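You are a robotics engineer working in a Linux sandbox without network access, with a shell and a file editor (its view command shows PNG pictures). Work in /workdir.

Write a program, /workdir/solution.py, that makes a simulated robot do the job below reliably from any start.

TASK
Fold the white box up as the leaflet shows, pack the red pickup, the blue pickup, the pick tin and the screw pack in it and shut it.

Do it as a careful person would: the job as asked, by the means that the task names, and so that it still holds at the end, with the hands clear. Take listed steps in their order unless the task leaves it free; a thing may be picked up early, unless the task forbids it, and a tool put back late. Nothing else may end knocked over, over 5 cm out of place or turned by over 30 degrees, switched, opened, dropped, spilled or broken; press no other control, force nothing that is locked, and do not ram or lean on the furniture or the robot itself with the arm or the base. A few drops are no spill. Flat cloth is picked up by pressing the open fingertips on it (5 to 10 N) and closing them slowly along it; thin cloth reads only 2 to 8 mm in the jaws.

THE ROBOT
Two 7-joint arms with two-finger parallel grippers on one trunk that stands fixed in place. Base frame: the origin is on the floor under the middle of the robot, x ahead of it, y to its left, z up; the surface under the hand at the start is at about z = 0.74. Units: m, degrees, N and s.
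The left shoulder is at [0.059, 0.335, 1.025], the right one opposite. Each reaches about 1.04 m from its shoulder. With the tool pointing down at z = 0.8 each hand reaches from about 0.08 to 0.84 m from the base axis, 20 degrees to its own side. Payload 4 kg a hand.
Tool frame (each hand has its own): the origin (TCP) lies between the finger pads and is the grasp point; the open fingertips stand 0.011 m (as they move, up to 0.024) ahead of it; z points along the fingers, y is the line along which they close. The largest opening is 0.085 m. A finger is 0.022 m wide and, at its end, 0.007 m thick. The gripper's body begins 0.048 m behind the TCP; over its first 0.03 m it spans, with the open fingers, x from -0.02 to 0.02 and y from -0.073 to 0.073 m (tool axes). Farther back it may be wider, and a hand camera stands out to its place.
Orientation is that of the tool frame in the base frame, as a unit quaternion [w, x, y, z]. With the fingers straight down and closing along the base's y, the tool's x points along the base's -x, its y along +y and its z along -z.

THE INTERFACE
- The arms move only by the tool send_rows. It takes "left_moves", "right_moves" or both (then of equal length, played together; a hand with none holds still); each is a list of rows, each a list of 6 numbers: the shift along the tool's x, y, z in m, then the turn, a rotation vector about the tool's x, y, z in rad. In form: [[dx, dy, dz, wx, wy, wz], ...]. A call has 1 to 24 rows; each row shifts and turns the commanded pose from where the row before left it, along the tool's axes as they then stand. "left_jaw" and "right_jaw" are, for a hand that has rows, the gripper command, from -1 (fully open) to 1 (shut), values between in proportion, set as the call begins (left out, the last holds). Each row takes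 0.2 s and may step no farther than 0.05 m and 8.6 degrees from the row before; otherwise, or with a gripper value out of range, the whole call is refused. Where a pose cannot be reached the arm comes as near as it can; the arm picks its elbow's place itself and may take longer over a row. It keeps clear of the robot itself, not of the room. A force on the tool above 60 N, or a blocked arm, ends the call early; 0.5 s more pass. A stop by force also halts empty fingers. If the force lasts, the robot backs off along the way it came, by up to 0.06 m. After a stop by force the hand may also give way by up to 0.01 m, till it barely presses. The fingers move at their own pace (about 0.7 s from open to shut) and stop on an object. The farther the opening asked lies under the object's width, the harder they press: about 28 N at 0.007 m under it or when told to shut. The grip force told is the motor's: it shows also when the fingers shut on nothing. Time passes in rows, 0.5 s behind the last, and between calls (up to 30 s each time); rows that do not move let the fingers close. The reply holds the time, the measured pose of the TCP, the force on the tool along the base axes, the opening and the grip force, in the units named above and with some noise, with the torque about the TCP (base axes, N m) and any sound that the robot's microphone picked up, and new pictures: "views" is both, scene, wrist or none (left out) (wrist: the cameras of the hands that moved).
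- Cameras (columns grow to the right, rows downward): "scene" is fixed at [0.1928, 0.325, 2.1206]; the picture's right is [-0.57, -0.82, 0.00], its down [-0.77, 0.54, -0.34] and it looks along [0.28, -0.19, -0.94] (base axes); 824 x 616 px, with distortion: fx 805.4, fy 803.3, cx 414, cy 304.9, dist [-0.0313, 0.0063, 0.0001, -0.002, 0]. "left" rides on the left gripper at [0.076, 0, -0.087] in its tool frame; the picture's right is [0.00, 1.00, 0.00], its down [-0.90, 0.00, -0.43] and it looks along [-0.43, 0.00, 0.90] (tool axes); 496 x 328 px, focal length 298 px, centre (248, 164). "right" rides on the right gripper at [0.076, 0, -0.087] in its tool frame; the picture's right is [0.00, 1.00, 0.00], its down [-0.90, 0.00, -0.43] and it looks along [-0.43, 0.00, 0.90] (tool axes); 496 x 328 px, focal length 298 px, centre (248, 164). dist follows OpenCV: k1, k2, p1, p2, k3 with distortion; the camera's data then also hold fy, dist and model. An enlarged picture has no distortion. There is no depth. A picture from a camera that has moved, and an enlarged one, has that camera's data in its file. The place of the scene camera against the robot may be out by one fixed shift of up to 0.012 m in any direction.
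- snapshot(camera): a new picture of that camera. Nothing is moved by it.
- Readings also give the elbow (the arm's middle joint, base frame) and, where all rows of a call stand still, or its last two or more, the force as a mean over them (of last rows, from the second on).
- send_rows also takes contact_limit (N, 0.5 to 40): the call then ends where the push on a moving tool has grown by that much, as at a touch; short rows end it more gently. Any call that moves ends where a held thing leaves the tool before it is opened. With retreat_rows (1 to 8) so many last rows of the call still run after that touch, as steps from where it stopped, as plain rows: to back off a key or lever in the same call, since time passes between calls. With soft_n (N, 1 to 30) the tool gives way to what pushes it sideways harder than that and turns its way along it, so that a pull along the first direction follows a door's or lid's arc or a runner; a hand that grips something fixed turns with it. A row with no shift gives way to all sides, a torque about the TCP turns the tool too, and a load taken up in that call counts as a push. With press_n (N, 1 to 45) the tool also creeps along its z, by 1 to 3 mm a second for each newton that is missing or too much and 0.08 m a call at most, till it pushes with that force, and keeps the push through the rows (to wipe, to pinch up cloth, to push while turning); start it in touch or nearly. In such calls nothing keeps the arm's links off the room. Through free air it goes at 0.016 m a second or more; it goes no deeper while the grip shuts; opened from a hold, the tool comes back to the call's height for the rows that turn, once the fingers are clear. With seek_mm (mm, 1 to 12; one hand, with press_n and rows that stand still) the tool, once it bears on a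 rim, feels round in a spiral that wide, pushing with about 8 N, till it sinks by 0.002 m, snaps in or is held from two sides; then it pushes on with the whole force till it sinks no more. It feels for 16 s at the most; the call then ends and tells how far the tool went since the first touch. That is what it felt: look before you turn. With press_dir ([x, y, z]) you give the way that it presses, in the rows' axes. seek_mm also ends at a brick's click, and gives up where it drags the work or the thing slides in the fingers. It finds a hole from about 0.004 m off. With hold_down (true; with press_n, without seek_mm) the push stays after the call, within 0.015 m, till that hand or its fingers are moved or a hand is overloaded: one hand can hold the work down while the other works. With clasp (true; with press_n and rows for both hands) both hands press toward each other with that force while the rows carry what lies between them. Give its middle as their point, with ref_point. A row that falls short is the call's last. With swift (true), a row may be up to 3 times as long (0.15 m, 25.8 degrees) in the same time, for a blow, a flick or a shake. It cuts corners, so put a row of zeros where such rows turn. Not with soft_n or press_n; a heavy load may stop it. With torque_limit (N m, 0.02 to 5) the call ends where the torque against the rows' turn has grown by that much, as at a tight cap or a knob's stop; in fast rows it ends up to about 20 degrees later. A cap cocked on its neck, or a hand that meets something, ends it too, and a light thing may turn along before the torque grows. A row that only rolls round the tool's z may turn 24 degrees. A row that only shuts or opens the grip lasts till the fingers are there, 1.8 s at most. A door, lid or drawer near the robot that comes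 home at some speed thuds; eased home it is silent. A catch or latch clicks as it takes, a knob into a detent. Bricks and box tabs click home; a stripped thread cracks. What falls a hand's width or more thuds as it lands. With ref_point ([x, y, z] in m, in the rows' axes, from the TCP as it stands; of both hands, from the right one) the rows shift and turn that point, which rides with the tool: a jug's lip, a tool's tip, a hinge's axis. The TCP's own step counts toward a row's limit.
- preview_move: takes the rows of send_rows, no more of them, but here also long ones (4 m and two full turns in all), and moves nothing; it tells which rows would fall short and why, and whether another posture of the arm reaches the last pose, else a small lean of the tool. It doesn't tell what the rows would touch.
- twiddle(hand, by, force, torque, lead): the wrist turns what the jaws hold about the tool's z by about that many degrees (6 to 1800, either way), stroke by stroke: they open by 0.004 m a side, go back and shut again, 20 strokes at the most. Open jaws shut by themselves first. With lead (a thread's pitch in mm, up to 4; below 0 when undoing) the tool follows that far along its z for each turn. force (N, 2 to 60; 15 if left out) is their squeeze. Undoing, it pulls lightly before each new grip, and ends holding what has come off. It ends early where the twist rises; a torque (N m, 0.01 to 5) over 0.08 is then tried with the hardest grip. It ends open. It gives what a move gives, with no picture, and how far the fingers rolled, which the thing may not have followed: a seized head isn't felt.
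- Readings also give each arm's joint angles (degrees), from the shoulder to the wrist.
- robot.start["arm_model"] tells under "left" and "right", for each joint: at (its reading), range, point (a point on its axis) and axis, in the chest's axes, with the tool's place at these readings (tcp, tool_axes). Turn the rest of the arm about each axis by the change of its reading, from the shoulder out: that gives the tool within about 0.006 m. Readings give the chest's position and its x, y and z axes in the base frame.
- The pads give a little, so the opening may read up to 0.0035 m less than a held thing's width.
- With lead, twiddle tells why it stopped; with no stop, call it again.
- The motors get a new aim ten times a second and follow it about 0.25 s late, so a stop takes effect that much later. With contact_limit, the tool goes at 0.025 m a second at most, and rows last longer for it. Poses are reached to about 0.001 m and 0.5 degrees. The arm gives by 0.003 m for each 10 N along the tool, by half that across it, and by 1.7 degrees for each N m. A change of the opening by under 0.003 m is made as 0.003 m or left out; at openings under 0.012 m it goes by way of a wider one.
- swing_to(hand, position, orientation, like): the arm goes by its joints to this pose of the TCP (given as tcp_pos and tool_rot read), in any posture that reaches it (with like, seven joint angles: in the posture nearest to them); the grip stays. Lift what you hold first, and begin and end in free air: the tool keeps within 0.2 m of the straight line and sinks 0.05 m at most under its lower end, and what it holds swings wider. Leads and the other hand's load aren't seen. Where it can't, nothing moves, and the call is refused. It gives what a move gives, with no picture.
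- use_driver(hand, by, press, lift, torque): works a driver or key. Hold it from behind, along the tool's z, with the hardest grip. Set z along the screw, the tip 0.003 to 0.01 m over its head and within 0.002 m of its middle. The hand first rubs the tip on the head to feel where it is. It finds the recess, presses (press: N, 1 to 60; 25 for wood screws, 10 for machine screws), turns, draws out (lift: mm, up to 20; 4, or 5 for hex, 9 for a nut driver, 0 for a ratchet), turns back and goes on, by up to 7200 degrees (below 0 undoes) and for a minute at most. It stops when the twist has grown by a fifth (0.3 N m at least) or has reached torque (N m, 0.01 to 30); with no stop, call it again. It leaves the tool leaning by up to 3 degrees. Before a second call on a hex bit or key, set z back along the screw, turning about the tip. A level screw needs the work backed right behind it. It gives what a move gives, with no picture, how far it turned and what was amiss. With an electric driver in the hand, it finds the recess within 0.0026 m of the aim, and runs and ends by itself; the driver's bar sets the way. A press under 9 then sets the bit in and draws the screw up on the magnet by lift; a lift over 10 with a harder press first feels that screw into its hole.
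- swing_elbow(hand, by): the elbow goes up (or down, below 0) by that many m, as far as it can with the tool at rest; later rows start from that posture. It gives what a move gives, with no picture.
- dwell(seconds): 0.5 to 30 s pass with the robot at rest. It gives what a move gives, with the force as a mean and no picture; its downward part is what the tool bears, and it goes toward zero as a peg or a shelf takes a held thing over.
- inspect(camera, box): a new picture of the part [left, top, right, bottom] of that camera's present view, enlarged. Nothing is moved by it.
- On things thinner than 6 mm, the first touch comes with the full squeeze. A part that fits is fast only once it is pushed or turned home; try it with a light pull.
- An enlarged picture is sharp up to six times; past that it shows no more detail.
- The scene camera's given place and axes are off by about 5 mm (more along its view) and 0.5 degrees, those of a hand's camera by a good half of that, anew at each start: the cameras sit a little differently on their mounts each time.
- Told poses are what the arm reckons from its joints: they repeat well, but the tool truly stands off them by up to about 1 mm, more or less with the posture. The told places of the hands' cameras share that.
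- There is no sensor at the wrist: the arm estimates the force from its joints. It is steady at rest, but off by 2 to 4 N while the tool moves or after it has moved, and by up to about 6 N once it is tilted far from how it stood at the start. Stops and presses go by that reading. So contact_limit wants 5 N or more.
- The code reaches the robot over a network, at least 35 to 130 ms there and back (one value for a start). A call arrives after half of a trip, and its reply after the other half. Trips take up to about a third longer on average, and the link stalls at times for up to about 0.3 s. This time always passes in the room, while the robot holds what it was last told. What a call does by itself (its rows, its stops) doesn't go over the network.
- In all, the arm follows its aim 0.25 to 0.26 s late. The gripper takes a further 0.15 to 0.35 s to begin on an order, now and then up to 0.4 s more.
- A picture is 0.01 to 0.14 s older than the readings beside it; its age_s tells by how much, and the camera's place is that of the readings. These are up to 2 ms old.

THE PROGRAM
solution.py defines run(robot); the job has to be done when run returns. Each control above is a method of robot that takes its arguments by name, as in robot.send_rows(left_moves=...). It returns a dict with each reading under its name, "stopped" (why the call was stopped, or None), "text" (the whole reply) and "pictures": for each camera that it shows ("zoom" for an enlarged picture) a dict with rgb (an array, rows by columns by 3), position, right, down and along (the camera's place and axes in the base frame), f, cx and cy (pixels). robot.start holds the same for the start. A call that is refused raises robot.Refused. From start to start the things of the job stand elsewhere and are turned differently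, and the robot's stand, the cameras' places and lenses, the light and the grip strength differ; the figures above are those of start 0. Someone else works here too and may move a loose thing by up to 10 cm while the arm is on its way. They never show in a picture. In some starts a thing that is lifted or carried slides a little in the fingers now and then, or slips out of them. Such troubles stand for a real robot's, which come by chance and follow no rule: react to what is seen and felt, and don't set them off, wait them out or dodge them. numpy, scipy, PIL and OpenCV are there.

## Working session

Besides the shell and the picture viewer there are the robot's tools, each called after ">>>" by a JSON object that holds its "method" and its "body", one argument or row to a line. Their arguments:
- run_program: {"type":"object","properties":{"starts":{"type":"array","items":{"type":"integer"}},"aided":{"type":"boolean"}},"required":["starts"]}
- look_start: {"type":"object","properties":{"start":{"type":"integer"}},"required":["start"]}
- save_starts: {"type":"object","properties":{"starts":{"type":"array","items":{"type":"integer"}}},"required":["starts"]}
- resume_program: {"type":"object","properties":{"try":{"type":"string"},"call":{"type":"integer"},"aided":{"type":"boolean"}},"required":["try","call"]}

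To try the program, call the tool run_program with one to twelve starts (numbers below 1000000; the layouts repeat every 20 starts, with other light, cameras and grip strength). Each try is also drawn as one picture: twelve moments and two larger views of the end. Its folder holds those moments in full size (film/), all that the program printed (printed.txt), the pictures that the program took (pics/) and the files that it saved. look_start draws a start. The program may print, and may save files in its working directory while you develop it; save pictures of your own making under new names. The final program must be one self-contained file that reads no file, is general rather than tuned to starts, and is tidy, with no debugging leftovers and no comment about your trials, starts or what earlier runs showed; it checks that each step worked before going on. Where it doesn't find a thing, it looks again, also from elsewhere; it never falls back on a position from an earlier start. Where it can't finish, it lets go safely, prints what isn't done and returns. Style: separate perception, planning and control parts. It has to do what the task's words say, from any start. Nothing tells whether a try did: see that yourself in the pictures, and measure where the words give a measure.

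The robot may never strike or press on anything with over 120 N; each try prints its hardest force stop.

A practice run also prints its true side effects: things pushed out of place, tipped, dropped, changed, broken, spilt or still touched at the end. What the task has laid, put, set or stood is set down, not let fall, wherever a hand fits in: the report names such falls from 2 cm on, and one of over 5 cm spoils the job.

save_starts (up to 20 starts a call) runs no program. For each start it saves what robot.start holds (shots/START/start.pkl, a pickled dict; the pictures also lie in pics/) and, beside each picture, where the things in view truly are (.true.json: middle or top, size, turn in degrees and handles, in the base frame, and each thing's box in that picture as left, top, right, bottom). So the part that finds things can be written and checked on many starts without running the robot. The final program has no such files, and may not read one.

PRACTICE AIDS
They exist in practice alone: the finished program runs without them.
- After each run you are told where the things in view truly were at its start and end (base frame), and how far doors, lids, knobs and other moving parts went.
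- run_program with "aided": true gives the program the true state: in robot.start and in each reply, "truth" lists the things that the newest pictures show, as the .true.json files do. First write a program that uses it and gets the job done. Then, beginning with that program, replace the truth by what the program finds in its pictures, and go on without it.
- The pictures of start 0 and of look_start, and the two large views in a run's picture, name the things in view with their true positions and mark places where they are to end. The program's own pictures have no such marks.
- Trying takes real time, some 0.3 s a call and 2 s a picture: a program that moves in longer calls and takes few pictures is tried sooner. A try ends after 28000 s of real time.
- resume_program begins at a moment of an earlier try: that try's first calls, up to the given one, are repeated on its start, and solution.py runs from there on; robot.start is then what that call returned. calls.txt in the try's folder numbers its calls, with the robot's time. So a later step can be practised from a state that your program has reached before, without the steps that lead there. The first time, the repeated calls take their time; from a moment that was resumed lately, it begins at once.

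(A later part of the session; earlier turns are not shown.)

```bash
cd /workdir && cat src/p0_models.py src/p1_perception.py
```

```text
"""Fold the white mailer box as its leaflet shows, pack four things in it and shut it.

Lengths are in mm and angles in degrees. The bench frame is the robot's base frame raised to the
bench top. The box frame has its origin on the bench under the middle of the box's floor, with X
away from the robot and Y toward the lid.
"""
import re
from collections import namedtuple
from contextlib import suppress

import cv2
import numpy as np
from scipy.optimize import least_squares
from scipy.spatial.transform import Rotation

inv = np.linalg.inv
norm = np.linalg.norm


class Trouble(Exception):
    """A step of the job could not be done."""


# --------------------------------------------------------------------------------------------
# Geometry
# --------------------------------------------------------------------------------------------

def sind(angle):
    return np.sin(np.radians(angle))


def cosd(angle):
    return np.cos(np.radians(angle))


def unit(vector):
    return np.asarray(vector, float) / norm(vector)


def wrapped(angle, period=360):
    return (angle + period / 2) % period - period / 2


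def rot(axis, angle):
    return cv2.Rodrigues(unit(axis) * np.radians(angle))[0]


def rx(angle):
    return rot((1, 0, 0), angle)


def ry(angle):
    return rot((0, 1, 0), angle)


def rz(angle):
    return rot((0, 0, 1), angle)


def pose(rotation=np.eye(3), point=(0, 0, 0)):
    matrix = np.eye(4)
    matrix[:3, :3] = rotation
    matrix[:3, 3] = point
    return matrix


def shift(x=0, y=0, z=0):
    return pose(point=(x, y, z))


def level_pose(x, y, yaw):
    return pose(rz(yaw), (x, y, 0))


def yaw_of(frame):
    return np.degrees(np.arctan2(frame[1, 0], frame[0, 0]))


def apply(frame, points):
    return np.asarray(points, float) @ frame[:3, :3].T + frame[:3, 3]


def turn(point, axis, angle):
    """The rigid motion about the line through point along axis."""
    rotation = rot(axis, angle)
    return pose(rotation, np.asarray(point, float) - rotation @ point)


def difference(start, end):
    """Shift and rotation vector (rad) from start to end, in the axes of start."""
    step = inv(start) @ end
    return step[:3, 3], Rotation.from_matrix(step[:3, :3]).as_rotvec()


# --------------------------------------------------------------------------------------------
# Models: the grippers, the box and the things to pack
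# --------------------------------------------------------------------------------------------

HANDS = ('left', 'right')
OTHER = {'left': 'right', 'right': 'left'}
BENCH_HEIGHT = 740.0
FULL_OPENING = 85.3
TIP = 24.0            # from the TCP to the end of the shut fingers
HALF_FINGER = 11.0    # half a finger's width
WRIST = 309.0         # from the TCP back to the middle of the wrist
CAMERA_PLACE = np.array([76.0, 0.0, -87.0])
CAMERA_PITCH = 25.5
DOWN = np.diag([-1.0, 1.0, -1.0])


def tip_length(opening):
    """The fingertips draw back on an arc as they open."""
    return TIP - 0.94 * (56.8 - np.sqrt(57 ** 2 - (opening / 2 - 5) ** 2))


def attitude(spin=0, lean=0, toward=0):
    """Fingers down, spun about the vertical, with the wrist leaning to the azimuth `toward`."""
    return rot((-sind(toward), cosd(toward), 0), lean) @ rz(spin) @ DOWN


def tool(point, rotation, opening=0, offset=(0, 0), depth=0):
    """The TCP pose that puts a point of the fingers at `point`.

    That point lies `depth` behind the fingertips, and `offset` from the tool's axis.
    """
    return pose(rotation, point - rotation @ (*offset, tip_length(opening) - depth))


def gripper_blocks(opening):
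    """The gripper, its camera and the wrist as blocks in the tool frame: (block, axis, low/high)."""
    half, end = opening / 2, tip_length(opening)
    knuckle = max(60, 30 + half)
    return np.array([
        (-11, 11, half, half + 11.5, end - 40, end), (-11, 11, -half - 11.5, -half, end - 40, end),
        (-13.5, 13.5, half, half + 30, -48, end - 40), (-13.5, 13.5, -half - 30, -half, -48, end - 40),
        (-19, 19, -knuckle, knuckle, -70, -48), (-19, 19, -40, 40, -96, -70),
        (-35, 35, -35, 35, -200, -96), (-44, 44, -44, 44, -350, -200),
        (64, 98, -12, 12, -116, -84), (35, 82, -45, 45, -161, -136), (-55, -32, -12, 12, -119, -81),
    ], float).reshape(-1, 3, 2)


def gripper_skin(opening, spacing=14):
    """Points all over the gripper's surface, in the tool frame."""
    skin = []
    for block in gripper_blocks(opening):
        ticks = [np.linspace(low, high, int((high - low) / spacing) + 2) for low, high in block]
        grid = np.stack(np.meshgrid(*ticks), -1).reshape(-1, 3)
        skin.append(grid[((grid == block[:, 0]) | (grid == block[:, 1])).sum(1) >= 2])
    return np.concatenate(skin)


Panel = namedtuple('Panel', 'parent pivot axis outline cuts')
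HALF_CARD = 1.5
SIDE_HINGE, SIDE_HEIGHT, EAR_HINGE, WING_HINGE = 86.5, 48.5, 73.2, 81.5
FRONT_HINGE, TOP_HINGE, INNER_HINGE, INNER_EDGE = -76.5, -124.7, -131.7, -176.5
BACK_HINGE, LID_HINGE, FLAP_HINGE, FLAP_EDGE = 76.6, 124.9, 267.8, 307.0
ENDS = {'near': -1, 'far': 1}


def blank_panels():
    """The panels of the flat blank, parents first. `cuts` are the free edges of each."""
    def mirrored(line):
        return [(-x, y) for x, y in line[::-1]]

    def across(parent, y, way, half, open_end=False):
        cuts = [half + mirrored(half)] if open_end else [half, mirrored(half)]
        return Panel(parent, (0, y, HALF_CARD), (way, 0, 0), half + mirrored(half), cuts)

    base = [(SIDE_HINGE, FRONT_HINGE), (SIDE_HINGE, BACK_HINGE)]
    slot = [(30, -72), (30, -67.2), (66.5, -67.2), (66.5, -72), (30, -72)]
    panels = {
        'base': Panel(None, None, None, base + mirrored(base), [slot, mirrored(slot)]),
        'front': across('base', FRONT_HINGE, -1, [(88, FRONT_HINGE), (88, TOP_HINGE)]),
        'top': across('front', TOP_HINGE, -1, [(84.5, TOP_HINGE), (84, INNER_HINGE)]),
        'inner': across('top', INNER_HINGE, -1, [(84, INNER_HINGE), (81.5, INNER_EDGE), (64.5, INNER_EDGE),
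                                                 (64.5, -179.5), (31.5, -179.5), (31.5, INNER_EDGE)], True),
        'back': across('base', BACK_HINGE, 1, [(87, BACK_HINGE), (87, LID_HINGE)]),
        'lid': across('back', LID_HINGE, 1, [(82.5, LID_HINGE), (82.5, FLAP_HINGE)])._replace(cuts=[]),
        'flap': across('lid', FLAP_HINGE, 1, [(77.5, FLAP_HINGE), (66.5, FLAP_EDGE)], True),
    }
    for end, sign in ENDS.items():
        def here(line):
            return [(sign * x, y) for x, y in line]

        edge = SIDE_HINGE + SIDE_HEIGHT
        side = here([(SIDE_HINGE, -EAR_HINGE), (edge, -EAR_HINGE), (edge, EAR_HINGE), (SIDE_HINGE, EAR_HINGE)])
        wing = here([(82.5, 131), (92, 134), (98, 138), (106, 148), (114, 162), (121.5, 176), (121.5, 246), (82.5, 261)])
        panels[f'{end}_side'] = Panel('base', (sign * SIDE_HINGE, 0, HALF_CARD), (0, -sign, 0), side, [side[1:3]])
        panels[f'{end}_wing'] = Panel('lid', (sign * WING_HINGE, 0, HALF_CARD), (0, -sign, 0), wing, [wing])
        for name, way, length in (('front', -1, 132.5), ('back', 1, 128.5)):
            ear = here([(90, way * EAR_HINGE), (90, way * length), (124, way * length),
                        (133.5, way * (length - 19.5)), (133.5, way * EAR_HINGE)])
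            panels[f'{end}_{name}_ear'] = Panel(f'{end}_side', (0, way * EAR_HINGE, HALF_CARD), (way, 0, 0), ear, [ear])
    return panels


PANELS = blank_panels()


def folded(name, **angles):
    """Where a panel goes, from the flat blank to the box frame, with the hinges at these angles."""
    panel = PANELS[name]
    if panel.parent is None:
        return np.eye(4)
    return folded(panel.parent, **angles) @ turn(panel.pivot, panel.axis, angles.get(name, 0))


def lineage(name):
    """The hinges between the box's floor and a panel."""
    return [] if name == 'base' else [name] + lineage(PANELS[name].parent)


class Carton:
    """What is known of the box: its pose on the bench and the angle of every hinge."""

    def __init__(self, frame):
        self.frame = frame
        self.angles = {name: 0.0 for name in PANELS if name != 'base'}

    def places(self, **changed):
        """Where each panel goes, from the flat blank to the bench."""
        angles, places = {**self.angles, **changed}, {'base': self.frame}
        for name in self.angles:
            panel = PANELS[name]
            places[name] = places[panel.parent] @ turn(panel.pivot, panel.axis, angles[name])
        return places


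Kind = namedtuple('Kind', 'colour length width height place')
ITEMS = {   # in packing order; `place` is x, y and yaw in the box frame
    'pick tin': Kind('gold', 48, 48, 19, (48, 29, 0)),
    'screw pack': Kind('green', 60, 36, 19, (45, -28, -90)),
    'red pickup': Kind('red', 89, 38, 21, (-27, 30, 0)),
    'blue pickup': Kind('blue', 89, 38, 21, (-27, -27, 0)),
}
LABEL_RADIUS = 16.5   # of the tin's lid


def item_outline(name):
    kind = ITEMS[name]
    if kind.length == kind.width:
        around = np.arange(0, 360, 30)
        return np.c_[cosd(around), sind(around)] * kind.width / 2
    return np.array([(1, 1), (-1, 1), (-1, -1), (1, -1)]) * (kind.length / 2, kind.width / 2)


def raised(points, z=0.0):
    points = np.asarray(points, float)
    return np.concatenate([points, np.full(points.shape[:-1] + (1,), z)], -1)


# --------------------------------------------------------------------------------------------
# Perception
# --------------------------------------------------------------------------------------------

def tool_pose(reading, hand):
    w, x, y, z = reading[f'{hand}_tool_rot']
    point = np.array(reading[f'{hand}_tcp_pos']) * 1000 - (0, 0, BENCH_HEIGHT)
    return pose(Rotation.from_quat([x, y, z, w]).as_matrix(), point)


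class Camera:
    """What is learnt about a hand's camera: its error of mounting and the colour of the bench in it."""

    def __init__(self, rgb):
        self.mount = np.zeros(6)
        tones = self.tones(rgb).reshape(-1, 3)
        warm = tones[(tones[:, 0] - tones[:, 1] > 0.35) & (tones[:, 2] > 3.8)]
        self.wood = np.median(warm if len(warm) > 500 else tones, axis=0)

    @staticmethod
    def tones(rgb):
        """Redness, blueness and brightness, all logarithmic."""
        red, green, blue = cv2.split(np.log(cv2.GaussianBlur(rgb.astype(np.float32), (0, 0), 0.8) + 4))
        return np.dstack([red - green, blue - green, green])


class View:
    """A hand camera's picture, with the places of both grippers when it was taken."""

    def __init__(self, camera, picture, reading):
        self.camera = camera
        self.picture = picture
        self.told = pose(np.c_[picture['right'], picture['down'], picture['along']],
                         np.array(picture['position']) * 1000 - (0, 0, BENCH_HEIGHT))
        self.grippers = [(tool_pose(reading, hand), reading[f'{hand}_width'] * 1000) for hand in HANDS]
        self.white = self._whiteness()
        self.masks = self._colour_masks()
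        self.clear = self._clear_of_grippers()

    def eye(self):
        mount = self.camera.mount
        return self.told @ pose(cv2.Rodrigues(np.radians(mount[3:]))[0], mount[:3])

    def project(self, points):
        """Column and row of bench points; pixel centres lie at whole numbers."""
        local = apply(inv(self.eye()), points)
        depth = np.maximum(local[..., 2], 1.0)
        x, y = local[..., 0] / depth, local[..., 1] / depth
        picture = self.picture
        k1, k2, p1, p2, k3 = picture.get('dist', np.zeros(5))
        r2 = np.minimum(x * x + y * y, 2.0)
        gain = 1 + r2 * (k1 + r2 * (k2 + r2 * k3))
        x, y = x * gain + 2 * p1 * x * y + p2 * (r2 + 2 * x * x), y * gain + 2 * p2 * x * y + p1 * (r2 + 2 * y * y)
        return np.stack([picture['cx'] + picture['f'] * x, picture['cy'] + picture.get('fy', picture['f']) * y], -1) - 0.5

    @staticmethod
    def sample(image, pixels):
        pixels = np.clip(pixels, -1e4, 1e4).astype(np.float32)
        return cv2.remap(image, pixels[..., 0], pixels[..., 1], cv2.INTER_LINEAR)

    def _whiteness(self):
        """About 1 on lit card, and 0 on wood and brown cut edges, whether lit or in shadow."""
        red, _, blue = cv2.split(cv2.GaussianBlur(self.picture['rgb'].astype(np.float32), (0, 0), 0.6))
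        white = blue - red * np.exp(self.camera.wood[1] - self.camera.wood[0])
        return (white / max(np.percentile(white, 95), 40)).astype(np.float32)

    def _colour_masks(self):
        red, blue, light = cv2.split((Camera.tones(self.picture['rgb']) - self.camera.wood).astype(np.float32))
        masks = {
            'wood': (np.abs(red + 0.3 * blue) < 0.11) & (blue > -0.42) & (blue < 0.13 + 0.2 * np.clip(light + 0.3, -0.3, 0.2)) & (light > -1.2),
            'card': (np.abs(red + 0.19) < 0.16) & (blue > 0.2) & (blue < 0.56) & (light > -0.75),
            'red': (red + 0.62 * blue > 0.38) & (blue > -0.3) & (red > 0.1),
            'blue': (blue - 0.5 * red > 0.73) & (blue > 0.5),
            'green': (red + 0.4 * blue < -0.23) & (blue < 0.42),
            'gold': (blue < -0.15) & (np.abs(red) < 0.4) & (light > -1.0),
            'black': (light < -0.35) & (blue > 0.0) & (np.abs(red + 0.15) < 0.3),
        }
        return {name: mask.astype(np.float32) for name, mask in masks.items()}

    def _clear_of_grippers(self):
        clear = np.ones(self.white.shape, np.float32)
        to_eye = inv(self.eye())
        for frame, opening in self.grippers:
            for block in gripper_blocks(opening):
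                ticks = [np.linspace(low - 2, high + 2, 4) for low, high in block]
                points = apply(frame, np.stack(np.meshgrid(*ticks), -1).reshape(-1, 3))
                points = points[apply(to_eye, points)[:, 2] > 25]
                if len(points) > 2:
                    cv2.fillConvexPoly(clear, cv2.convexHull(np.round(self.project(points)).astype(np.int32)), 0)
        clear[[0, -1]] = clear[:, [0, -1]] = 0
        return clear


class Grid:
    """A top view of a part of the bench; rows run along y and columns along x."""

    def __init__(self, low, high, cell):
        self.low, self.cell = np.array(low, float), cell
        self.points = np.stack(np.meshgrid(np.arange(low[0], high[0], cell), np.arange(low[1], high[1], cell)), -1)
        self.shape = self.points.shape[:2]

    def cells(self, points):
        return (np.asarray(points, float)[..., :2] - self.low) / self.cell

    def at(self, image, points):
        cells = np.round(self.cells(points)).astype(int)
        return image[np.clip(cells[..., 1], 0, self.shape[0] - 1), np.clip(cells[..., 0], 0, self.shape[1] - 1)]

    def drawn(self, polygons, margin=0):
        image = np.zeros(self.shape, np.uint8)
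        for polygon in polygons:
            cv2.fillPoly(image, [np.round(self.cells(polygon) * 16).astype(np.int32)], 1, shift=4)
        return self.distance(image > 0) <= margin

    def distance(self, mask):
        """How far each cell is from the mask."""
        return cv2.distanceTransform((~mask).astype(np.uint8), cv2.DIST_L2, cv2.DIST_MASK_PRECISE) * self.cell
< truncated lines 369-416 >
...ius <= outer)).astype(np.float32)
        return cv2.filter2D(mask.astype(np.float32), -1, ring / ring.sum(), borderType=cv2.BORDER_CONSTANT)

    black, clear = grid.seen(view, 'black', kind.height)
    gold, _ = grid.seen(view, kind.colour, kind.height)
    score = mean(black, 9, LABEL_RADIUS) - mean(black, LABEL_RADIUS + 1, kind.width / 2 - 2)
    score[(mean(gold, LABEL_RADIUS + 1, kind.width / 2 - 1) < 0.3) | (mean(clear, 0, LABEL_RADIUS + 4) < 0.98)] = 0
    if score.max() < 0.3:
        return None
    peak = norm(grid.points - grid.points.reshape(-1, 2)[score.argmax()], axis=2) < 6
    return level_pose(*np.average(grid.points[peak], 0, np.maximum(score[peak] - 0.8 * score.max(), 0)), 0)


def find_block(view, kind, grid):
    """A block of one colour stands where its outlines at the heights of its top and its foot overlap."""
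    tops, clear = grid.seen(view, kind.colour, kind.height)
    feet, _ = grid.seen(view, kind.colour, 2)
    hidden = grid.distance(~clear) < 2 * grid.cell
    best_error, best = 16, None
    for outline in blobs(tops, grid):
        top = cv2.fillConvexPoly(np.zeros(grid.shape, np.uint8), outline, 1) > 0
        for foot_outline in blobs(feet, grid):
            both = top & (cv2.fillConvexPoly(np.zeros(grid.shape, np.uint8), foot_outline, 1) > 0)
            if both.sum() * grid.cell ** 2 < 0.5 * kind.length * kind.width or (both & hidden).any():
                continue
            centre, sides, yaw = cv2.minAreaRect(grid.points[both].astype(np.float32))
            error = abs(max(sides) + grid.cell - kind.length) + abs(min(sides) + grid.cell - kind.width)
            if error < best_error:
                best_error, best = error, level_pose(*centre, yaw + 90 * (sides[1] > sides[0]))
    return best


def shows_in_box(view, name, box):
    """Whether the view shows a good part of a thing's colour inside the open box, however it lies."""
    kind = ITEMS[name]
    points = apply(box, raised(Grid((-78, -58), (78, 66), 2).points, 15))
    mask = np.maximum(view.masks['gold'], view.masks['wood']) if kind.colour == 'gold' else view.masks[kind.colour]
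    return view.sample(mask * view.clear, view.project(points)).sum() * 2 ** 2 > 0.2 * kind.length * kind.width


def blobs(mask, grid):
    """Convex outlines, in cells, of the mask's patches that are about as large as a thing to pack."""
    size = int(5 / grid.cell) | 1
    mask = cv2.morphologyEx(mask.astype(np.uint8), cv2.MORPH_CLOSE, np.ones((size, size), np.uint8))
    hulls = [cv2.convexHull(c) for c in cv2.findContours(mask, cv2.RETR_EXTERNAL, cv2.CHAIN_APPROX_SIMPLE)[0]]
    return [hull for hull in hulls if 1000 < cv2.contourArea(hull) * grid.cell ** 2 < 8000]


def opened(mask, size):
    """The mask without its parts that are narrower than so many cells."""
    return cv2.morphologyEx(mask.astype(np.uint8), cv2.MORPH_OPEN, np.ones((size, size), np.uint8)) > 0


class Bench:
    """The bench top as seen from several sides: its extent and what stands on it besides the job's things."""

    def __init__(self, views, blank, items):
        votes, seen = np.sum([BENCH.seen(view, 'wood') for view in views], axis=0)
        x, y = BENCH.points[..., 0], BENCH.points[..., 1]
        surely_wood = opened(votes > 0.55 * seen, 2)
        self.front = x[:, surely_wood.sum(0) * BENCH.cell > 150].min()
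        self.wall = y[surely_wood.sum(1) * BENCH.cell > 100].max()
        shapes = [apply(frame, raised(item_outline(name))) for name, frame in items.items()]
        own = BENCH.drawn(blank_polygons(blank), 10) | BENCH.drawn(shapes, 18)
        blocked = opened((~(surely_wood | own) & (x > self.front + 10)) | (y > self.wall), 2)
        tall = opened(blocked, 22)
        self.room = BENCH.distance(blocked)
        self.headroom = BENCH.distance(tall)


def dotted(line, spacing=6.0):
    """Points along a chain of straight edges, clear of the corners, and the edges' directions there."""
    points, along = [], []
    for start, end in zip(np.array(line[:-1], float), np.array(line[1:], float)):
        count = int(norm(end - start) / spacing)
        points += [start + (end - start) * (k + 0.5) / count for k in range(count)]
        along += [unit(end - start)] * count
    return raised(np.reshape(points, (-1, 2)), HALF_CARD), raised(np.reshape(along, (-1, 2)))


def cut_edges(name):
    """Points on a panel's cut edges, with the direction that leads off the card."""
    panel = PANELS[name]
    points, along = (np.concatenate(part) for part in zip(*map(dotted, panel.cuts or [[]])))
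    outward = np.cross(along, (0, 0, 1))
    if name != 'base':
        outline = np.float32(panel.outline)
        inward = [cv2.pointPolygonTest(outline, tuple(p[:2]), False) > 0 for p in points + 1.5 * outward]
        outward[np.array(inward, bool)] *= -1
    return points, outward


BLANK_GRID = Grid((-145, -190), (145, 320), 1)
PANEL_MAPS = {name: BLANK_GRID.drawn([panel.outline], 1) for name, panel in PANELS.items()}
CUT_EDGES = {name: cut_edges(name) for name in PANELS}
CREASES = {name: dotted([panel.outline[0], panel.outline[-1]])[0] for name, panel in PANELS.items() if name != 'base'}


class Outline:
    """The points of the box's edges that a view should show, and the way off the card at each."""

    def __init__(self, view, places):
        self.view, self.places = view, places
        self.eye = view.eye()[:3, 3]
        cuts = [self._cut_edge(name) for name in PANELS]
        folds = [self._fold(name) for name in CREASES]
        panels, points, along, outward = (np.concatenate(part) for part in zip(*cuts, *folds))
        is_fold = np.arange(len(points)) >= sum(len(cut[0]) for cut in cuts)
        pixels = view.project(points)
        tangents = view.project(points + along) - pixels
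        normals = tangents[:, ::-1] * (1, -1) / np.maximum(norm(tangents, axis=1, keepdims=True), 1e-6)
        normals *= np.sign(np.sum((view.project(points + outward) - pixels) * normals, axis=1, keepdims=True))
        shown = (view.sample(view.clear, pixels[None])[0] > 0.99) & (norm(tangents, axis=1) > 0.25)
        shown &= ~self._meets_card(points, 0, 0.985) & ~(is_fold & self._meets_card(points + 3 * outward, 0, np.inf))
        self.panels, self.points, self.pixels, self.normals = (a[shown] for a in (panels, points, pixels, normals))

    def _cut_edge(self, name):
        """The cut edges of the face that is turned to the camera."""
        place = self.places[name]
        points, outward = CUT_EDGES[name]
        rays = apply(inv(place), self.eye) - points
        facing = rays[:, 2] / norm(rays, axis=1)
        points = points + np.outer(np.sign(facing), (0, 0, HALF_CARD))
        points, outward = apply(place, points[abs(facing) > 0.06]), outward[abs(facing) > 0.06] @ place[:3, :3].T
        return np.full(len(points), name, object), points, np.cross(outward, place[:3, 2]), outward

    def _fold(self, name):
        """A crease, where both of its panels lie to one side of it in the picture."""
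        panel, place = PANELS[name], self.places[name]
        flat_way = np.cross((0, 0, 1), panel.axis)
        child, parent = place[:3, :3] @ flat_way, -self.places[panel.parent][:3, :3] @ flat_way
        points, axis = apply(place, CREASES[name]), place[:3, :3] @ panel.axis
        across = unit(np.cross(axis, self.eye - points[0]))
        outward = -across * np.sign(across @ (child + parent))
        count = len(points) if max(outward @ child, outward @ parent) < 0.03 else 0
        return (np.full(count, name, object), points[:count] + HALF_CARD * outward,
                np.tile(axis, (count, 1)), np.tile(outward, (count, 1)))

    def _meets_card(self, points, nearest, farthest):
        """Whether the rays from the camera to these points meet a panel between two shares of the way."""
        met = np.zeros(len(points), bool)
        for name, place in self.places.items():
            to_blank = inv(place)
            eye, ends = apply(to_blank, self.eye), apply(to_blank, points)
            share = (eye[2] - HALF_CARD) / (eye[2] - ends[:, 2] + 1e-9)
            hits = np.clip(eye + share[:, None] * (ends - eye), -1e4, 1e4)
            met |= (share > nearest) & (share < farthest) & BLANK_GRID.at(PANEL_MAPS[name], hits)
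        return met

    def search(self, reach):
        """The distance in pixels to the best drop in whiteness near each point, and that drop."""
        if not len(self.points):
            return np.zeros(0), np.zeros(0)
        offsets = np.arange(-reach - 1.5, reach + 1.6, 0.5)
        across = self.pixels[:, None] + offsets[:, None] * self.normals[:, None]
        tangents = self.normals[:, None, ::-1] * (1, -1)
        profile = np.mean([self.view.sample(self.view.white, across + k * tangents) for k in (-1.5, 0, 1.5)], axis=0)
        drops, offsets = profile[:, :-4] - profile[:, 4:], offsets[2:-2]
        best = 1 + np.argmax(np.minimum(drops, 0.3 + 0.2 * drops)[:, 1:-1] * (1 - 0.3 * abs(offsets[1:-1]) / reach), axis=1)
        before, peak, after = (drops[np.arange(len(best)), best + k] for k in (-1, 0, 1))
        fraction = np.clip((before - after) / np.minimum(2 * (before - 2 * peak + after), -1e-6), -1, 1)
        return offsets[best] + 0.5 * fraction, peak

    def support(self):
        """For each point, from 0 to 1, how well the picture shows an edge there."""
        return np.clip(self.search(1.0)[1] / 0.22, 0, 1)

    def slopes(self, velocities):
        """How fast the edges move across themselves in the picture, for each field of velocities."""
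        return np.sum((self.view.project(self.points + 0.01 * velocities) - self.pixels) * self.normals, axis=-1).T / 0.01

    def spin(self, point, axis):
        """The points' velocities for one degree about an axis."""
        return np.radians(np.cross(axis, self.points - point))


def refine(carton, views, spreads, cameras=(), reaches=(9, 5, 3, 2, 2)):
    """Fit the box's pose, the hinges in `spreads` and these cameras' mounts to the edges in the views."""
    def values():
        return np.concatenate([carton.frame[:2, 3], [yaw_of(carton.frame)], [carton.angles[name] for name in spreads],
                               *[camera.mount for camera in cameras]])

    def fields(outline):
        slide = [np.broadcast_to(axis, outline.points.shape) for axis in np.eye(3)[:2]]
        slide.append(outline.spin(carton.frame[:3, 3], (0, 0, 1)))
        for name in spreads:
            place, panel = outline.places[name], PANELS[name]
            moved = np.array([name in lineage(other) for other in outline.panels])
            slide.append(outline.spin(apply(place, panel.pivot), place[:3, :3] @ panel.axis) * moved[:, None])
        for camera in cameras:
            axes = -outline.view.eye()[:3, :3].T * (camera is outline.view.camera)
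            slide += [np.broadcast_to(axis, outline.points.shape) for axis in axes]
            slide += [outline.spin(outline.eye, axis) for axis in axes]
        return np.array(slide)

    expected = values()
    expected[len(expected) - 6 * len(cameras):] = 0
    stiffness = 1 / np.array([20, 20, 10, *spreads.values(), *[3, 3, 3, 0.3, 0.3, 0.3] * len(cameras)]) ** 2
    for reach in reaches:
        outlines = [outline for outline in (Outline(view, carton.places()) for view in views) if len(outline.points)]
        if not outlines:
            return
        slopes = np.concatenate([outline.slopes(fields(outline)) for outline in outlines])
        offsets, drops = np.concatenate([outline.search(reach) for outline in outlines], axis=1)
        step = np.zeros(len(expected))
        for scale in (reach, reach / 2, reach / 4, reach / 4):
            weights = 0.3 * np.clip(drops / 0.15 - 0.5, 0, 1) / (1 + ((offsets - slopes @ step) / max(scale, 0.8)) ** 2) ** 2
            step = np.linalg.solve(slopes.T * weights @ slopes + np.diag(stiffness),
                                   slopes.T * weights @ offsets + stiffness * (expected - values()))
        fitted = values() + step
        carton.frame = level_pose(*fitted[:3])
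        carton.angles.update(zip(spreads, fitted[3:]))
        for camera, mount in zip(cameras, fitted[3 + len(spreads):].reshape(-1, 6)):
            camera.mount = mount


def agreement(views, places):
    """The count of edge points that the views bear out, less those that they belie, and the share borne out."""
    support = np.concatenate([Outline(view, places).support() for view in views])
    return np.sum(support - 0.45), np.sum(support) / max(len(support), 40)


def relocate(carton, view):
    """Search the bench around the box's last pose for the pose that suits the view best."""
    white = cv2.GaussianBlur(np.minimum(view.white, 0.6) * view.clear, (0, 0), 2.5)
    outline = Outline(view, carton.places())
    inside, outside = (apply(inv(carton.frame), outline.points[::3]), 5 * outline.normals[::3])
    ticks = np.arange(-126, 127, 6.0)
    moves = raised(np.stack(np.meshgrid(ticks, ticks), -1).reshape(-1, 1, 2))
    best_score, best = -np.inf, carton.frame
    for yaw in range(-42, 43, 3) if len(inside) else ():
        frame = carton.frame @ pose(rz(yaw))
        pixels = view.project(apply(frame, inside) + moves)
        scores = (view.sample(white, pixels - outside) - view.sample(white, pixels + outside)).sum(1)
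        if scores.max() > best_score:
            best_score, best = scores.max(), shift(*moves[scores.argmax(), 0]) @ frame
    carton.frame = best


def fit_carton(carton, views, hinges=()):
    """Update the box's pose and angles from the views; `hinges` may be anywhere. False if they do not show it."""
    def settle():
        spreads = {name: 2 for name, angle in carton.angles.items() if angle > 10}
        refine(carton, views, {**spreads, **dict.fromkeys(hinges, 6)})
        for name in hinges:
            trials = [carton.angles[name], *range(0, 130, 3)]
            scores = [agreement(views, carton.places(**{name: angle}))[0] for angle in trials]
            if max(scores) > scores[0] + 4:
                carton.angles[name] = float(trials[np.argmax(scores)])
        if hinges:
            refine(carton, views, {**spreads, **dict.fromkeys(hinges, 6)}, reaches=(4, 2, 2))
        return agreement(views, carton.places()), carton.frame, carton.angles

    frame, angles = carton.frame, dict(carton.angles)
    fits = [settle()]
    if fits[0][0][1] < 0.7:
        carton.frame, carton.angles = frame, dict(angles)
        relocate(carton, views[0])
        fits.append(settle())
    (_, share), carton.frame, carton.angles = max(fits, key=lambda fit: fit[0][0])
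    if share < 0.5:
        carton.frame, carton.angles = frame, angles
    return share >= 0.5


def calibrate_cameras(carton, views):
    """Find the hand cameras' mounting errors from views of the flat blank from several sides."""
    refine(carton, views, {}, reaches=(12, 8))
    refine(carton, views, {}, list({id(view.camera): view.camera for view in views}.values()), (8, 5, 3, 2, 2))
```

```bash
cd /workdir && cat src/p2_planning.py
```

```text
# --------------------------------------------------------------------------------------------
# Planning: where the box and the things go
# --------------------------------------------------------------------------------------------

SHOULDERS = {'left': np.array([59.0, 335.0, 285.0]), 'right': np.array([59.0, -335.0, 285.0])}
LEAST_STRETCH, MOST_STRETCH = 262.0, 718.0
HOME_POSTURE = np.array([15.0, 15.0, 0.0, 85.0, 0.0, 80.0, 160.0])


def stretch(hand, frame):
    """The distance from the shoulder to the wrist with the tool at this pose."""
    return norm(apply(frame, (0, 0, -WRIST)) - SHOULDERS[hand])


def strain(hand, frame):
    """By how much a pose lies outside the arm's easy reach."""
    distance = stretch(hand, frame)
    return max(0, distance - MOST_STRETCH, LEAST_STRETCH - distance)


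class ArmModel:
    """The joints of one arm, in the bench frame."""

    def __init__(self, start, hand):
        model = start['arm_model'][hand]
        chest = pose(np.transpose(start['chest axes']), np.array(start['chest position']) * 1000 - (0, 0, BENCH_HEIGHT))
        self.points = apply(chest, np.array(model['point']) * 1000)
        self.axes = np.array(model['axis']) @ chest[:3, :3].T
        self.rest = np.array(model['at'])
        self.limits = np.array(model['range']).T + [[4], [-4]]
        self.tool = chest @ pose(np.transpose(model['tool_axes']), np.array(model['tcp']) * 1000)

    def tool_at(self, joints):
        frame = np.eye(4)
        for point, axis, angle in zip(self.points, self.axes, joints - self.rest):
            frame = frame @ turn(point, axis, angle)
        return frame @ self.tool

    def upright_posture(self, goal, joints):
        """Joint angles near these that reach the goal with the elbow straight up."""
        def errors(trial):
            way, swing = difference(goal, self.tool_at(trial))
            return np.r_[way, 300 * swing, 0.1 * trial[2]]

        return least_squares(errors, np.clip(joints, *self.limits + [[1], [-1]]), bounds=self.limits, max_nfev=40).x


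def hand_gap(first, first_opening, second, second_opening):
    """The least distance between the two grippers; below 0 they overlap."""
    if norm(apply(first, (0, 0, -160)) - apply(second, (0, 0, -160))) > 420:
        return 50.0
    gaps = []
    for frame, own, other in ((inv(second) @ first, first_opening, second_opening),
                              (inv(first) @ second, second_opening, first_opening)):
        points, blocks = apply(frame, gripper_skin(own))[:, None], gripper_blocks(other)
        outside = np.maximum(blocks[:, :, 0] - points, points - blocks[:, :, 1])
        gaps.append(np.where(outside.max(2) > 0, norm(np.maximum(outside, 0), axis=2), outside.max(2)).min())
    return min(gaps)


def patch(x0, x1, y0, y1):
    return np.array([(x0, y0), (x1, y0), (x1, y1), (x0, y1)], float)


def rim(polygons, spacing=12):
    """Points along the edges of these polygons."""
    return raised(np.concatenate([np.linspace(a, b, int(norm(b - a) / spacing) + 2) for polygon in map(np.array, polygons)
                                  for a, b in zip(polygon, np.roll(polygon, -1, 0))]))


BLANK_RIM = rim([panel.outline for panel in PANELS.values()])
FINGER_LANES = rim([patch(130, 174, -25, 25), patch(-174, -130, -25, 25), patch(-16, 16, -210, -170)])
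TRAY_RIM = rim([patch(-88, 88, -78, 78)])
LID_RIM = rim([PANELS[name].outline for name in ('back', 'near_wing', 'far_wing', 'flap')])


def slide_path(start, end, pivot=(0, 60, 0), steps=6):
    """Poses of the box as it slides over the bench, turning about `pivot`."""
    swing = wrapped(yaw_of(end) - yaw_of(start))
    path = []
    for share in np.linspace(0, 1, steps + 1):
        rotation = rz(yaw_of(start) + share * swing)
        point = (1 - share) * apply(start, pivot) + share * apply(end, pivot)
        path.append(pose(rotation, point - rotation @ pivot))
    return path


def item_distance(name, frame):
    return BENCH.distance(BENCH.drawn([apply(frame, raised(item_outline(name)))]))


def swept_by_blank(start, site):
    return np.concatenate([apply(frame, BLANK_RIM) for frame in slide_path(start, site)[1:]] + [apply(site, FINGER_LANES)])


def choose_folding_site(bench, blank, items):
    """Where to fold the tray, square to the robot, and which things lie in the way to it."""
    distances = {name: item_distance(name, frame) for name, frame in items.items()}
    farthest = [side_sweep(-1, 0, [147])[0], roll_pinch(*ROLL_PINCHES[2]), roll_path()[-1]]
    options = []
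    for x in np.arange(bench.front + 150, bench.front + 230, 8):
        for y in blank[1, 3] + np.arange(-120, 61, 10):
            site = level_pose(x, y, 0)
            swept = swept_by_blank(blank, site)
            room = BENCH.at(bench.room, swept)
            leeway = np.minimum(BENCH.at(bench.room, apply(blank, BLANK_RIM)), 8)
            slid, lanes = room[:-len(FINGER_LANES)].reshape(-1, len(BLANK_RIM)), room[-len(FINGER_LANES):]
            in_way = [name for name in items if BENCH.at(distances[name], swept).min() < 9]
            cost = (0.4 * norm(site[:2, 3] - blank[:2, 3]) + 60 * len(in_way)
                    + 30 * np.maximum(leeway - slid, 0).max() + 8 * max(0, 16 - lanes.min())
                    + 20 * sum(strain('right', site @ frame) for frame in farthest)
                    + 5 * max(0, y + 430 - bench.wall) + 1.5 * max(0, y - 215) + 0.5 * max(0, 420 - x))
            options.append((cost, site, in_way))
    return min(options, key=lambda option: option[0])[1:]


def choose_packing_site(bench, tray, items):
    """Where the finished tray slides to, so that both hands have room and reach for the rest."""
    distances = [item_distance(name, frame) for name, frame in items.items()]
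    far_room = rim([patch(0, 165, -80, 300)])
    extremes = {
        'left': [scoop_pose('near_wing', 70, 0), folded('near_wing', back=86, near_wing=50) @ pinch_pose('near_wing'),
                 ear_finger('near_back_ear', 90, 0, attitude(180, 20, 60)), lid_clasp(156, 95), lid_clasp(131, 100), lid_clasp(116, 112)],
        'right': [tool((*kind.place[:2], 70), attitude()) for kind in ITEMS.values()] + [wing_finger(116, 114), tucker(155, 50)],
    }
    options = []
    for x in tray[0, 3] + np.arange(-80, 81, 10):
        for y in tray[1, 3] + np.arange(-140, 1, 10):
            site = level_pose(x, y, 0)
            walls, lid = apply(site, TRAY_RIM), apply(site, LID_RIM)
            cost = (0.2 * norm(site[:2, 3] - tray[:2, 3]) + 0.3 * abs(x - 470) + 0.3 * max(0, y - 120)
                    + 10 * max(0, bench.front + 94 - x) + 3 * max(0, y + 490 - bench.wall)
                    + 5 * max(0, 30 - BENCH.at(bench.room, walls).min())
                    + 10 * max(0, 12 - BENCH.at(bench.room, lid).min())
                    + 3 * max(0, 10 - BENCH.at(bench.headroom, apply(site, far_room)).min())
                    + sum(6 * max(0, 42 - BENCH.at(d, walls).min()) + 10 * max(0, 12 - BENCH.at(d, lid).min()) for d in distances)
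                    + 15 * sum(max(strain(hand, site @ frame) for frame in extremes[hand]) for hand in HANDS))
            options.append((cost, site))
    return min(options, key=lambda option: option[0])[1]


def choose_parking(bench, name, grasp, items, keep_clear):
    """A free spot for a held thing, near where it was, where the right hand can take it again upright."""
    taken = BENCH.distance(BENCH.drawn([cv2.convexHull(points[:, :2].astype(np.float32))[:, 0] for points in keep_clear]))
    room = np.minimum(bench.room, taken - 15)
    for other, frame in items.items():
        if other != name:
            room = np.minimum(room, item_distance(other, frame))
    kind = ITEMS[name]
    outline, fingers = rim([item_outline(name)]), rim([patch(-14, 14, -kind.width / 2 - 22, kind.width / 2 + 22)])
    reach = norm(BENCH.points - SHOULDERS['right'][:2], axis=2)
    usable = (reach > 300) & (reach < 680) & (BENCH.points[..., 0] > bench.front + 50) & (room > 28)
    options = []
    for spot in BENCH.points[::3, ::3][usable[::3, ::3]]:
        for swing in (0, -30, 30, -60, 60, -90, 90):
            frame = level_pose(*spot, yaw_of(grasp.item) + swing)
            points, target = apply(frame, outline), grasp_pose(name, grasp, frame, roll=False)
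            cost = (0.2 * norm(spot - grasp.item[:2, 3]) + 0.15 * abs(swing) + 8 * max(0, 22 - BENCH.at(room, points).min())
                    + 8 * max(0, 12 - BENCH.at(room, apply(frame, fingers)).min())
                    + 2 * max(0, 70 - BENCH.at(bench.headroom, points).min())
                    + 10 * strain('right', shift(z=40) @ target) + wrist_cost(frame, target))
            options.append((cost, frame))
    if not options:
        raise Trouble(f'there is no free spot for the {name}')
    return min(options, key=lambda option: option[0])[1]


Grasp = namedtuple('Grasp', 'item rotation pitch opening')
GRASP_HEIGHT = 4.0


def grasp_pose(name, grasp, frame, roll=True):
    """The tool's pose for a thing at `frame`. Once gripped, the thing lies square between the pads."""
    rotation = grasp.rotation if roll else ry(grasp.pitch) @ DOWN
    lowest = HALF_FINGER * abs(rotation[2, 0]) + (grasp.opening / 2 + 7) * abs(rotation[2, 1])
    return frame @ tool((0, 0, GRASP_HEIGHT + lowest), rotation, ITEMS[name].width)


def choose_grasp(name, frame, obstacles):
    """How the right hand takes a thing across its width; `obstacles` are (distance map, height) pairs.

    The tool stays upright unless reach or room call for a lean.
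    """
    kind = ITEMS[name]
    turns = range(0, 360, 30) if kind.length == kind.width else (0, 180)
    options = []
    for opening in (kind.width + 22, kind.width + 12):
        skin = gripper_skin(opening, 10)
        for spin in turns:
            item = frame @ pose(rz(spin))
            for pitch in (0, -12, 12, -24, 24, -36, 36):
                for roll in (0, -6, 6, -12, 12):
                    grasp = Grasp(item, ry(pitch) @ rx(roll) @ DOWN, pitch, opening)
                    target = grasp_pose(name, grasp, item)
                    points = apply(target, skin)
                    room = min([BENCH.at(distance, points[points[:, 2] < height]).min() for distance, height in obstacles])
                    cost = (40 * bool(pitch or roll) + abs(pitch) + 5 * abs(roll) + 20 * strain('right', shift(z=35) @ target)
                            + 20 * max(0, 7 - room) + (kind.width + 22 - opening) + wrist_cost(item, target))
                    options.append((cost, grasp))
    return min(options, key=lambda option: option[0])[1]


def wrist_cost(item, target):
    """How much to avoid a grasp because it winds the right wrist up."""
    return 5 * max(0, 35 - abs(wrapped(yaw_of(item) - bearing('right', target)))) + 0.03 * abs(wrapped(yaw_of(item) + 60))


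def bearing(hand, frame):
    """The direction from the shoulder to the wrist; with this spin the last joint is at its limit."""
    x, y, _ = apply(frame, (0, 0, -WRIST)) - SHOULDERS[hand]
    return np.degrees(np.arctan2(y, x))


# --------------------------------------------------------------------------------------------
# Planning: tool paths
# --------------------------------------------------------------------------------------------

def blend(start, end, share):
    """A pose between two others, with the fingertip on a straight line."""
    rotation = start[:3, :3] @ Rotation.from_rotvec(difference(start, end)[1] * share).as_matrix()
    return tool((1 - share) * apply(start, (0, 0, TIP)) + share * apply(end, (0, 0, TIP)), rotation)


def spin_of(hand, frame):
    """The tool's spin in the bench frame, counted so that the last joint never passes its limit."""
    axis = np.cross(frame[:3, 2], (0, 0, -1))
    upright = frame[:3, :3]
    if norm(axis) > 1e-6:
        upright = rot(axis, np.degrees(np.arctan2(norm(axis), -frame[2, 2]))) @ upright
    spin = np.degrees(np.arctan2(-upright[1, 0], -upright[0, 0]))
    return (spin + 30) % 360 - 30 if hand == 'left' else (spin - bearing(hand, frame)) % 360 - 360 + bearing(hand, frame)


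def transit(hand, start, goal, height):
    """Up till the fingertip is at `height`, across, and down to the goal; in the bench frame."""
    tips = [apply(frame, (0, 0, TIP))[2] for frame in (start, goal)]
    height = max(height, min(tips))
    above_start, above_goal = (shift(z=max(0, height - z)) @ frame for z, frame in zip(tips, (start, goal)))
    spin = spin_of(hand, goal) - spin_of(hand, start)
    unspun = above_goal @ pose(rz(spin))
    across = [blend(above_start, unspun, share) @ pose(rz(-spin * share)) for share in (0.25, 0.5, 0.75, 1)]
    return [above_start, *across, goal]


def look_pose(target, distance, spin, tilt=0):
    """The tool's pose with its camera aimed at `target`, `tilt` off the vertical."""
    camera = rz(spin) @ ry(-tilt)
    rotation = camera @ ry(CAMERA_PITCH) @ DOWN
    return pose(rotation, np.asarray(target, float) + camera @ (0, 0, distance) - rotation @ CAMERA_PLACE)


def backed_off(frame, distance):
    return frame @ shift(z=-distance)


def finger_reach(rotation, direction):
    """How far the end of the shut fingers stands out from their tip along a direction."""
    corners = [(x, y * half, -back) for x in (-HALF_FINGER, HALF_FINGER) for y in (-1, 1)
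               for half, back in ((7, 0), (11.5, 5), (11.5, 20))]
    return (np.array(corners) @ rotation.T @ direction).max()


HOLD_ATTITUDE = {'left': attitude(90, 40, 90), 'right': attitude(-90, 40, -90)}
HOLD_HEIGHT = 9.5


def hold_pose(hand, spot, above=0):
    """Shut fingers that lean to their own side and touch the box's floor."""
    return tool((*spot, HOLD_HEIGHT + above), HOLD_ATTITUDE[hand])


DRAGGERS = {'left': ((0, 250, 0), attitude(90, 8, -150)), 'right': ((0, -100, 0), HOLD_ATTITUDE['right'])}


def drag_pose(hand, blank, above):
    """Shut fingers over one end of the flat blank, in the bench frame."""
    spot, rotation = DRAGGERS[hand]
    return tool(apply(blank, spot) + (0, 0, 2 * HALF_CARD + finger_reach(rotation, (0, 0, -1)) + above), rotation)


def side_finger(sign, x, z):
    return tool((sign * x, 0, z), attitude())


def side_arc(sign, edge, z, angle, squeeze):
    """The finger, pressed `squeeze` into the flat side's edge, lifts it by friction."""
    radius = SIDE_HEIGHT - squeeze
    return side_finger(sign, edge - SIDE_HEIGHT + radius * cosd(angle), z + radius * sind(angle))


def side_sweep(sign, z, angles):
    """The finger gets under the raised side and sweeps it over, well past upright."""
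    path = []
    for angle in angles:
        x = SIDE_HINGE + HALF_CARD * sind(angle) + HALF_FINGER
        if angle < 90:
            x += SIDE_HEIGHT * cosd(angle) - np.interp(angle, (15, 40, 80), (10, 8, 0))
            height = max(z + 2, HALF_CARD + SIDE_HEIGHT * sind(angle) - 13)
        else:
            x += 36 * cosd(angle)
            height = HALF_CARD + 36 * sind(angle) - HALF_CARD * cosd(angle)
        path.append(side_finger(sign, x, height))
    return path


def ear_finger(name, side_angle, angle, rotation, gap=0):
    """The fingertip on the outer face of an ear that stands at `angle`."""
    end, part, _ = name.split('_')
    frame = folded(name, **{f'{end}_side': side_angle, name: angle})
    way = 1 if part == 'back' else -1
    inward = frame[:3, 2]
    point = apply(frame, (ENDS[end] * (SIDE_HINGE + 27), way * (EAR_HINGE + 40), HALF_CARD))
    return tool(point - inward * (HALF_CARD + gap + finger_reach(rotation, inward)), rotation)


def front_arc(z, angle, squeeze):
    """The upright finger on the edge of the inner wall, at an angle about the front wall's hinge."""
    radius = FRONT_HINGE - INNER_EDGE - squeeze
    return tool((0, FRONT_HINGE - HALF_FINGER - radius * cosd(angle), z + radius * sind(angle)), attitude(-90))


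def front_finger(y, z, lean):
    """The leading corner of a finger that leans away from the box."""
    return tool((0, y, z), attitude(-90, lean, -90), offset=(HALF_FINGER, 0))


def front_sweep(angle, lean, radius=83):
    return front_finger(FRONT_HINGE - radius * cosd(angle), HALF_CARD + radius * sind(angle), lean)


def roller(y, z, opening, lean=0):
    """The end of the inner finger of the open gripper."""
    return tool((-40, y, z), attitude(0, lean, -90), opening, (0, opening / 2 + 3.5), 3.5)


ROLL_OPENING = 46
ROLL_STAGES = (   # angles of the front wall, its top and the inner wall; the finger's place on the inner wall; its lean
    (48, 24, 3, 39, 25), (60, 30, 5, 39, 25), (72, 34, 6, 39, 20), (80, 38, 8, 39, 15), (88, 40, 8, 39, 10),
    (88, 55, 12, 39, 5), (88, 70, 14, 38, 0), (88, 80, 14, 37, 0), (88, 85, 22, 36, 0), (88, 85, 34, 36, 0),
    (88, 85, 46, 35, 0))


def roll_path():
    """One finger raises the front wall and rolls the inner wall over the ears."""
    path = []
    for front, top, inner, along, lean in ROLL_STAGES:
        _, y, z = apply(folded('inner', front=front, top=top, inner=inner), (0, INNER_HINGE - along, HALF_CARD - 5))
        path.append(roller(y - 1.5, z, ROLL_OPENING, lean))
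    return path


ROLL_PINCHES = (   # opening, height and lean; as the hand rights itself, the inner finger lifts the tabs over the floor
    (36, 26, -4), (28, 22, -8), (22, 20, -12), (18, 22, -9), (14, 24, -6), (0, 25, -3), (0, 25, 0))


def roll_pinch(opening, z, lean):
    """The fingers on both faces of the doubled front wall."""
    opening = max(opening, 12)
    return roller(FRONT_HINGE + opening + 0.4 * lean, z, opening, lean)


def ridge_presser(y, z):
    """The end of the left hand's shut fingers on top of the doubled wall, beside the right hand."""
    return tool((66, y, z), attitude(90, 30, 90))


TRAY_GRIP = tool((-SIDE_HINGE, -6, 23), attitude(-90, 41, -90))
SCOOP_OPENING = 50
PINCHES = {   # where the left hand pinches each of the lid's flaps from its top edge: x, y, depth, skew
    'near_wing': (-107, 251.5, 20, 10), 'far_wing': (107, 251.5, 20, -10), 'flap': (45, FLAP_EDGE, 24, 0)}


def pinch_pose(name, share=1.0):
    """The pinch in the frame of the flat blank, with that share of its skew."""
    x, y, depth, skew = PINCHES[name]
    return tool((x, y, HALF_CARD), rz(skew * share) @ rx(90), depth=depth)


def tray_tilt(back, tilt):
    """The tray tipped on its front edge to lift a flat lid off the bench; it sinks back as the lid rises."""
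    return turn((0, FRONT_HINGE - HALF_CARD, 0), (1, 0, 0), tilt * np.clip((50 - back) / 35, 0, 1))


def scoop_pose(name, back, tilt, gap=0):
    """The open left hand with its rear finger behind the top edge of the lid."""
    x, y, depth, _ = PINCHES[name]
    edge = apply(tray_tilt(back, tilt) @ folded('back', back=back), (x, y, HALF_CARD))
    rotation = rx(max(back, 70)) @ pinch_pose(name, np.clip(back / 70, 0, 1))[:3, :3]
    return tool(edge + (0, gap, 0), rotation, offset=(0, -SCOOP_OPENING / 2), depth=depth)


def lid_frame(swing):
    """The lid, swung by so much from lying flat: first with the back wall, then on its own hinge."""
    return folded('lid', back=min(swing, 90), lid=max(swing - 90, 0))


LID_OPENING = 75


def lid_raiser(swing, gap=0):
    """The left hand's near finger behind the top edge of the lid."""
    if swing <= 90:
        point = apply(lid_frame(swing), (47, FLAP_HINGE + HALF_CARD, 0)) + (0, gap, -15)
    else:
        point = apply(lid_frame(swing), (47, 254, 0))
    return tool(point, attitude(270), LID_OPENING, (-HALF_FINGER, -LID_OPENING / 2))


def lid_clasp(swing, x):
    """The left hand with one finger on the lid and the other on the far wing, at `x`."""
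    on_lid = apply(lid_frame(swing), (0, 252, 0))
    span = apply(lid_frame(swing), (0, 234, 29.5)) - on_lid
    span[0] = np.sqrt(LID_OPENING ** 2 - span @ span)
    on_lid[0] = x - span[0]
    across = unit(span)
    ahead = unit(across * across[2] - (0, 0, 1))
    return tool(on_lid, np.c_[np.cross(across, ahead), across, ahead], LID_OPENING, (-HALF_FINGER, -LID_OPENING / 2))


def wing_finger(swing, x):
    """The right hand's fingertip on the near wing, at `-x`."""
    return tool(apply(lid_frame(swing), (-x, 228, 26.5)), ry(-12) @ attitude(0, 25, -90), offset=(-HALF_FINGER, 0))


def front_stop(y, z=22):
    return tool((0, y, z), attitude(-90, 30, -90), offset=(HALF_FINGER, 0))


def back_stop(y, z=25):
    return tool((0, y, z), attitude(270, 15, 90), offset=(-HALF_FINGER, 0))


def on_flap(angle):
    """A point on the outer face of the tuck flap, in the frame of the flat lid."""
    return apply(folded('flap', flap=angle), (0, FLAP_HINGE + 23, 0))


TUCK_ANGLE = 113
TUCK_SPAN = on_flap(TUCK_ANGLE) - (0, FLAP_HINGE - 30, 0)
TUCK_OPENING = norm(TUCK_SPAN)


def tucker(swing, flap):
    """The right hand astride the flap's fold: one finger bends the flap in, the other lies on the lid."""
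    across = unit(TUCK_SPAN)
    ahead = np.cross((-1, 0, 0), across)
    way = np.sign(ahead[2])
    rotation = np.c_[(-1, 0, 0), way * across, way * ahead]
    return lid_frame(swing) @ tool(on_flap(flap), rotation, TUCK_OPENING, (0, way * TUCK_OPENING / 2))


def lid_presser(swing, gap=0):
    return tool(apply(lid_frame(swing), (0, 252, -gap)), attitude(-90, 20, -90), offset=(-HALF_FINGER, 0))
```

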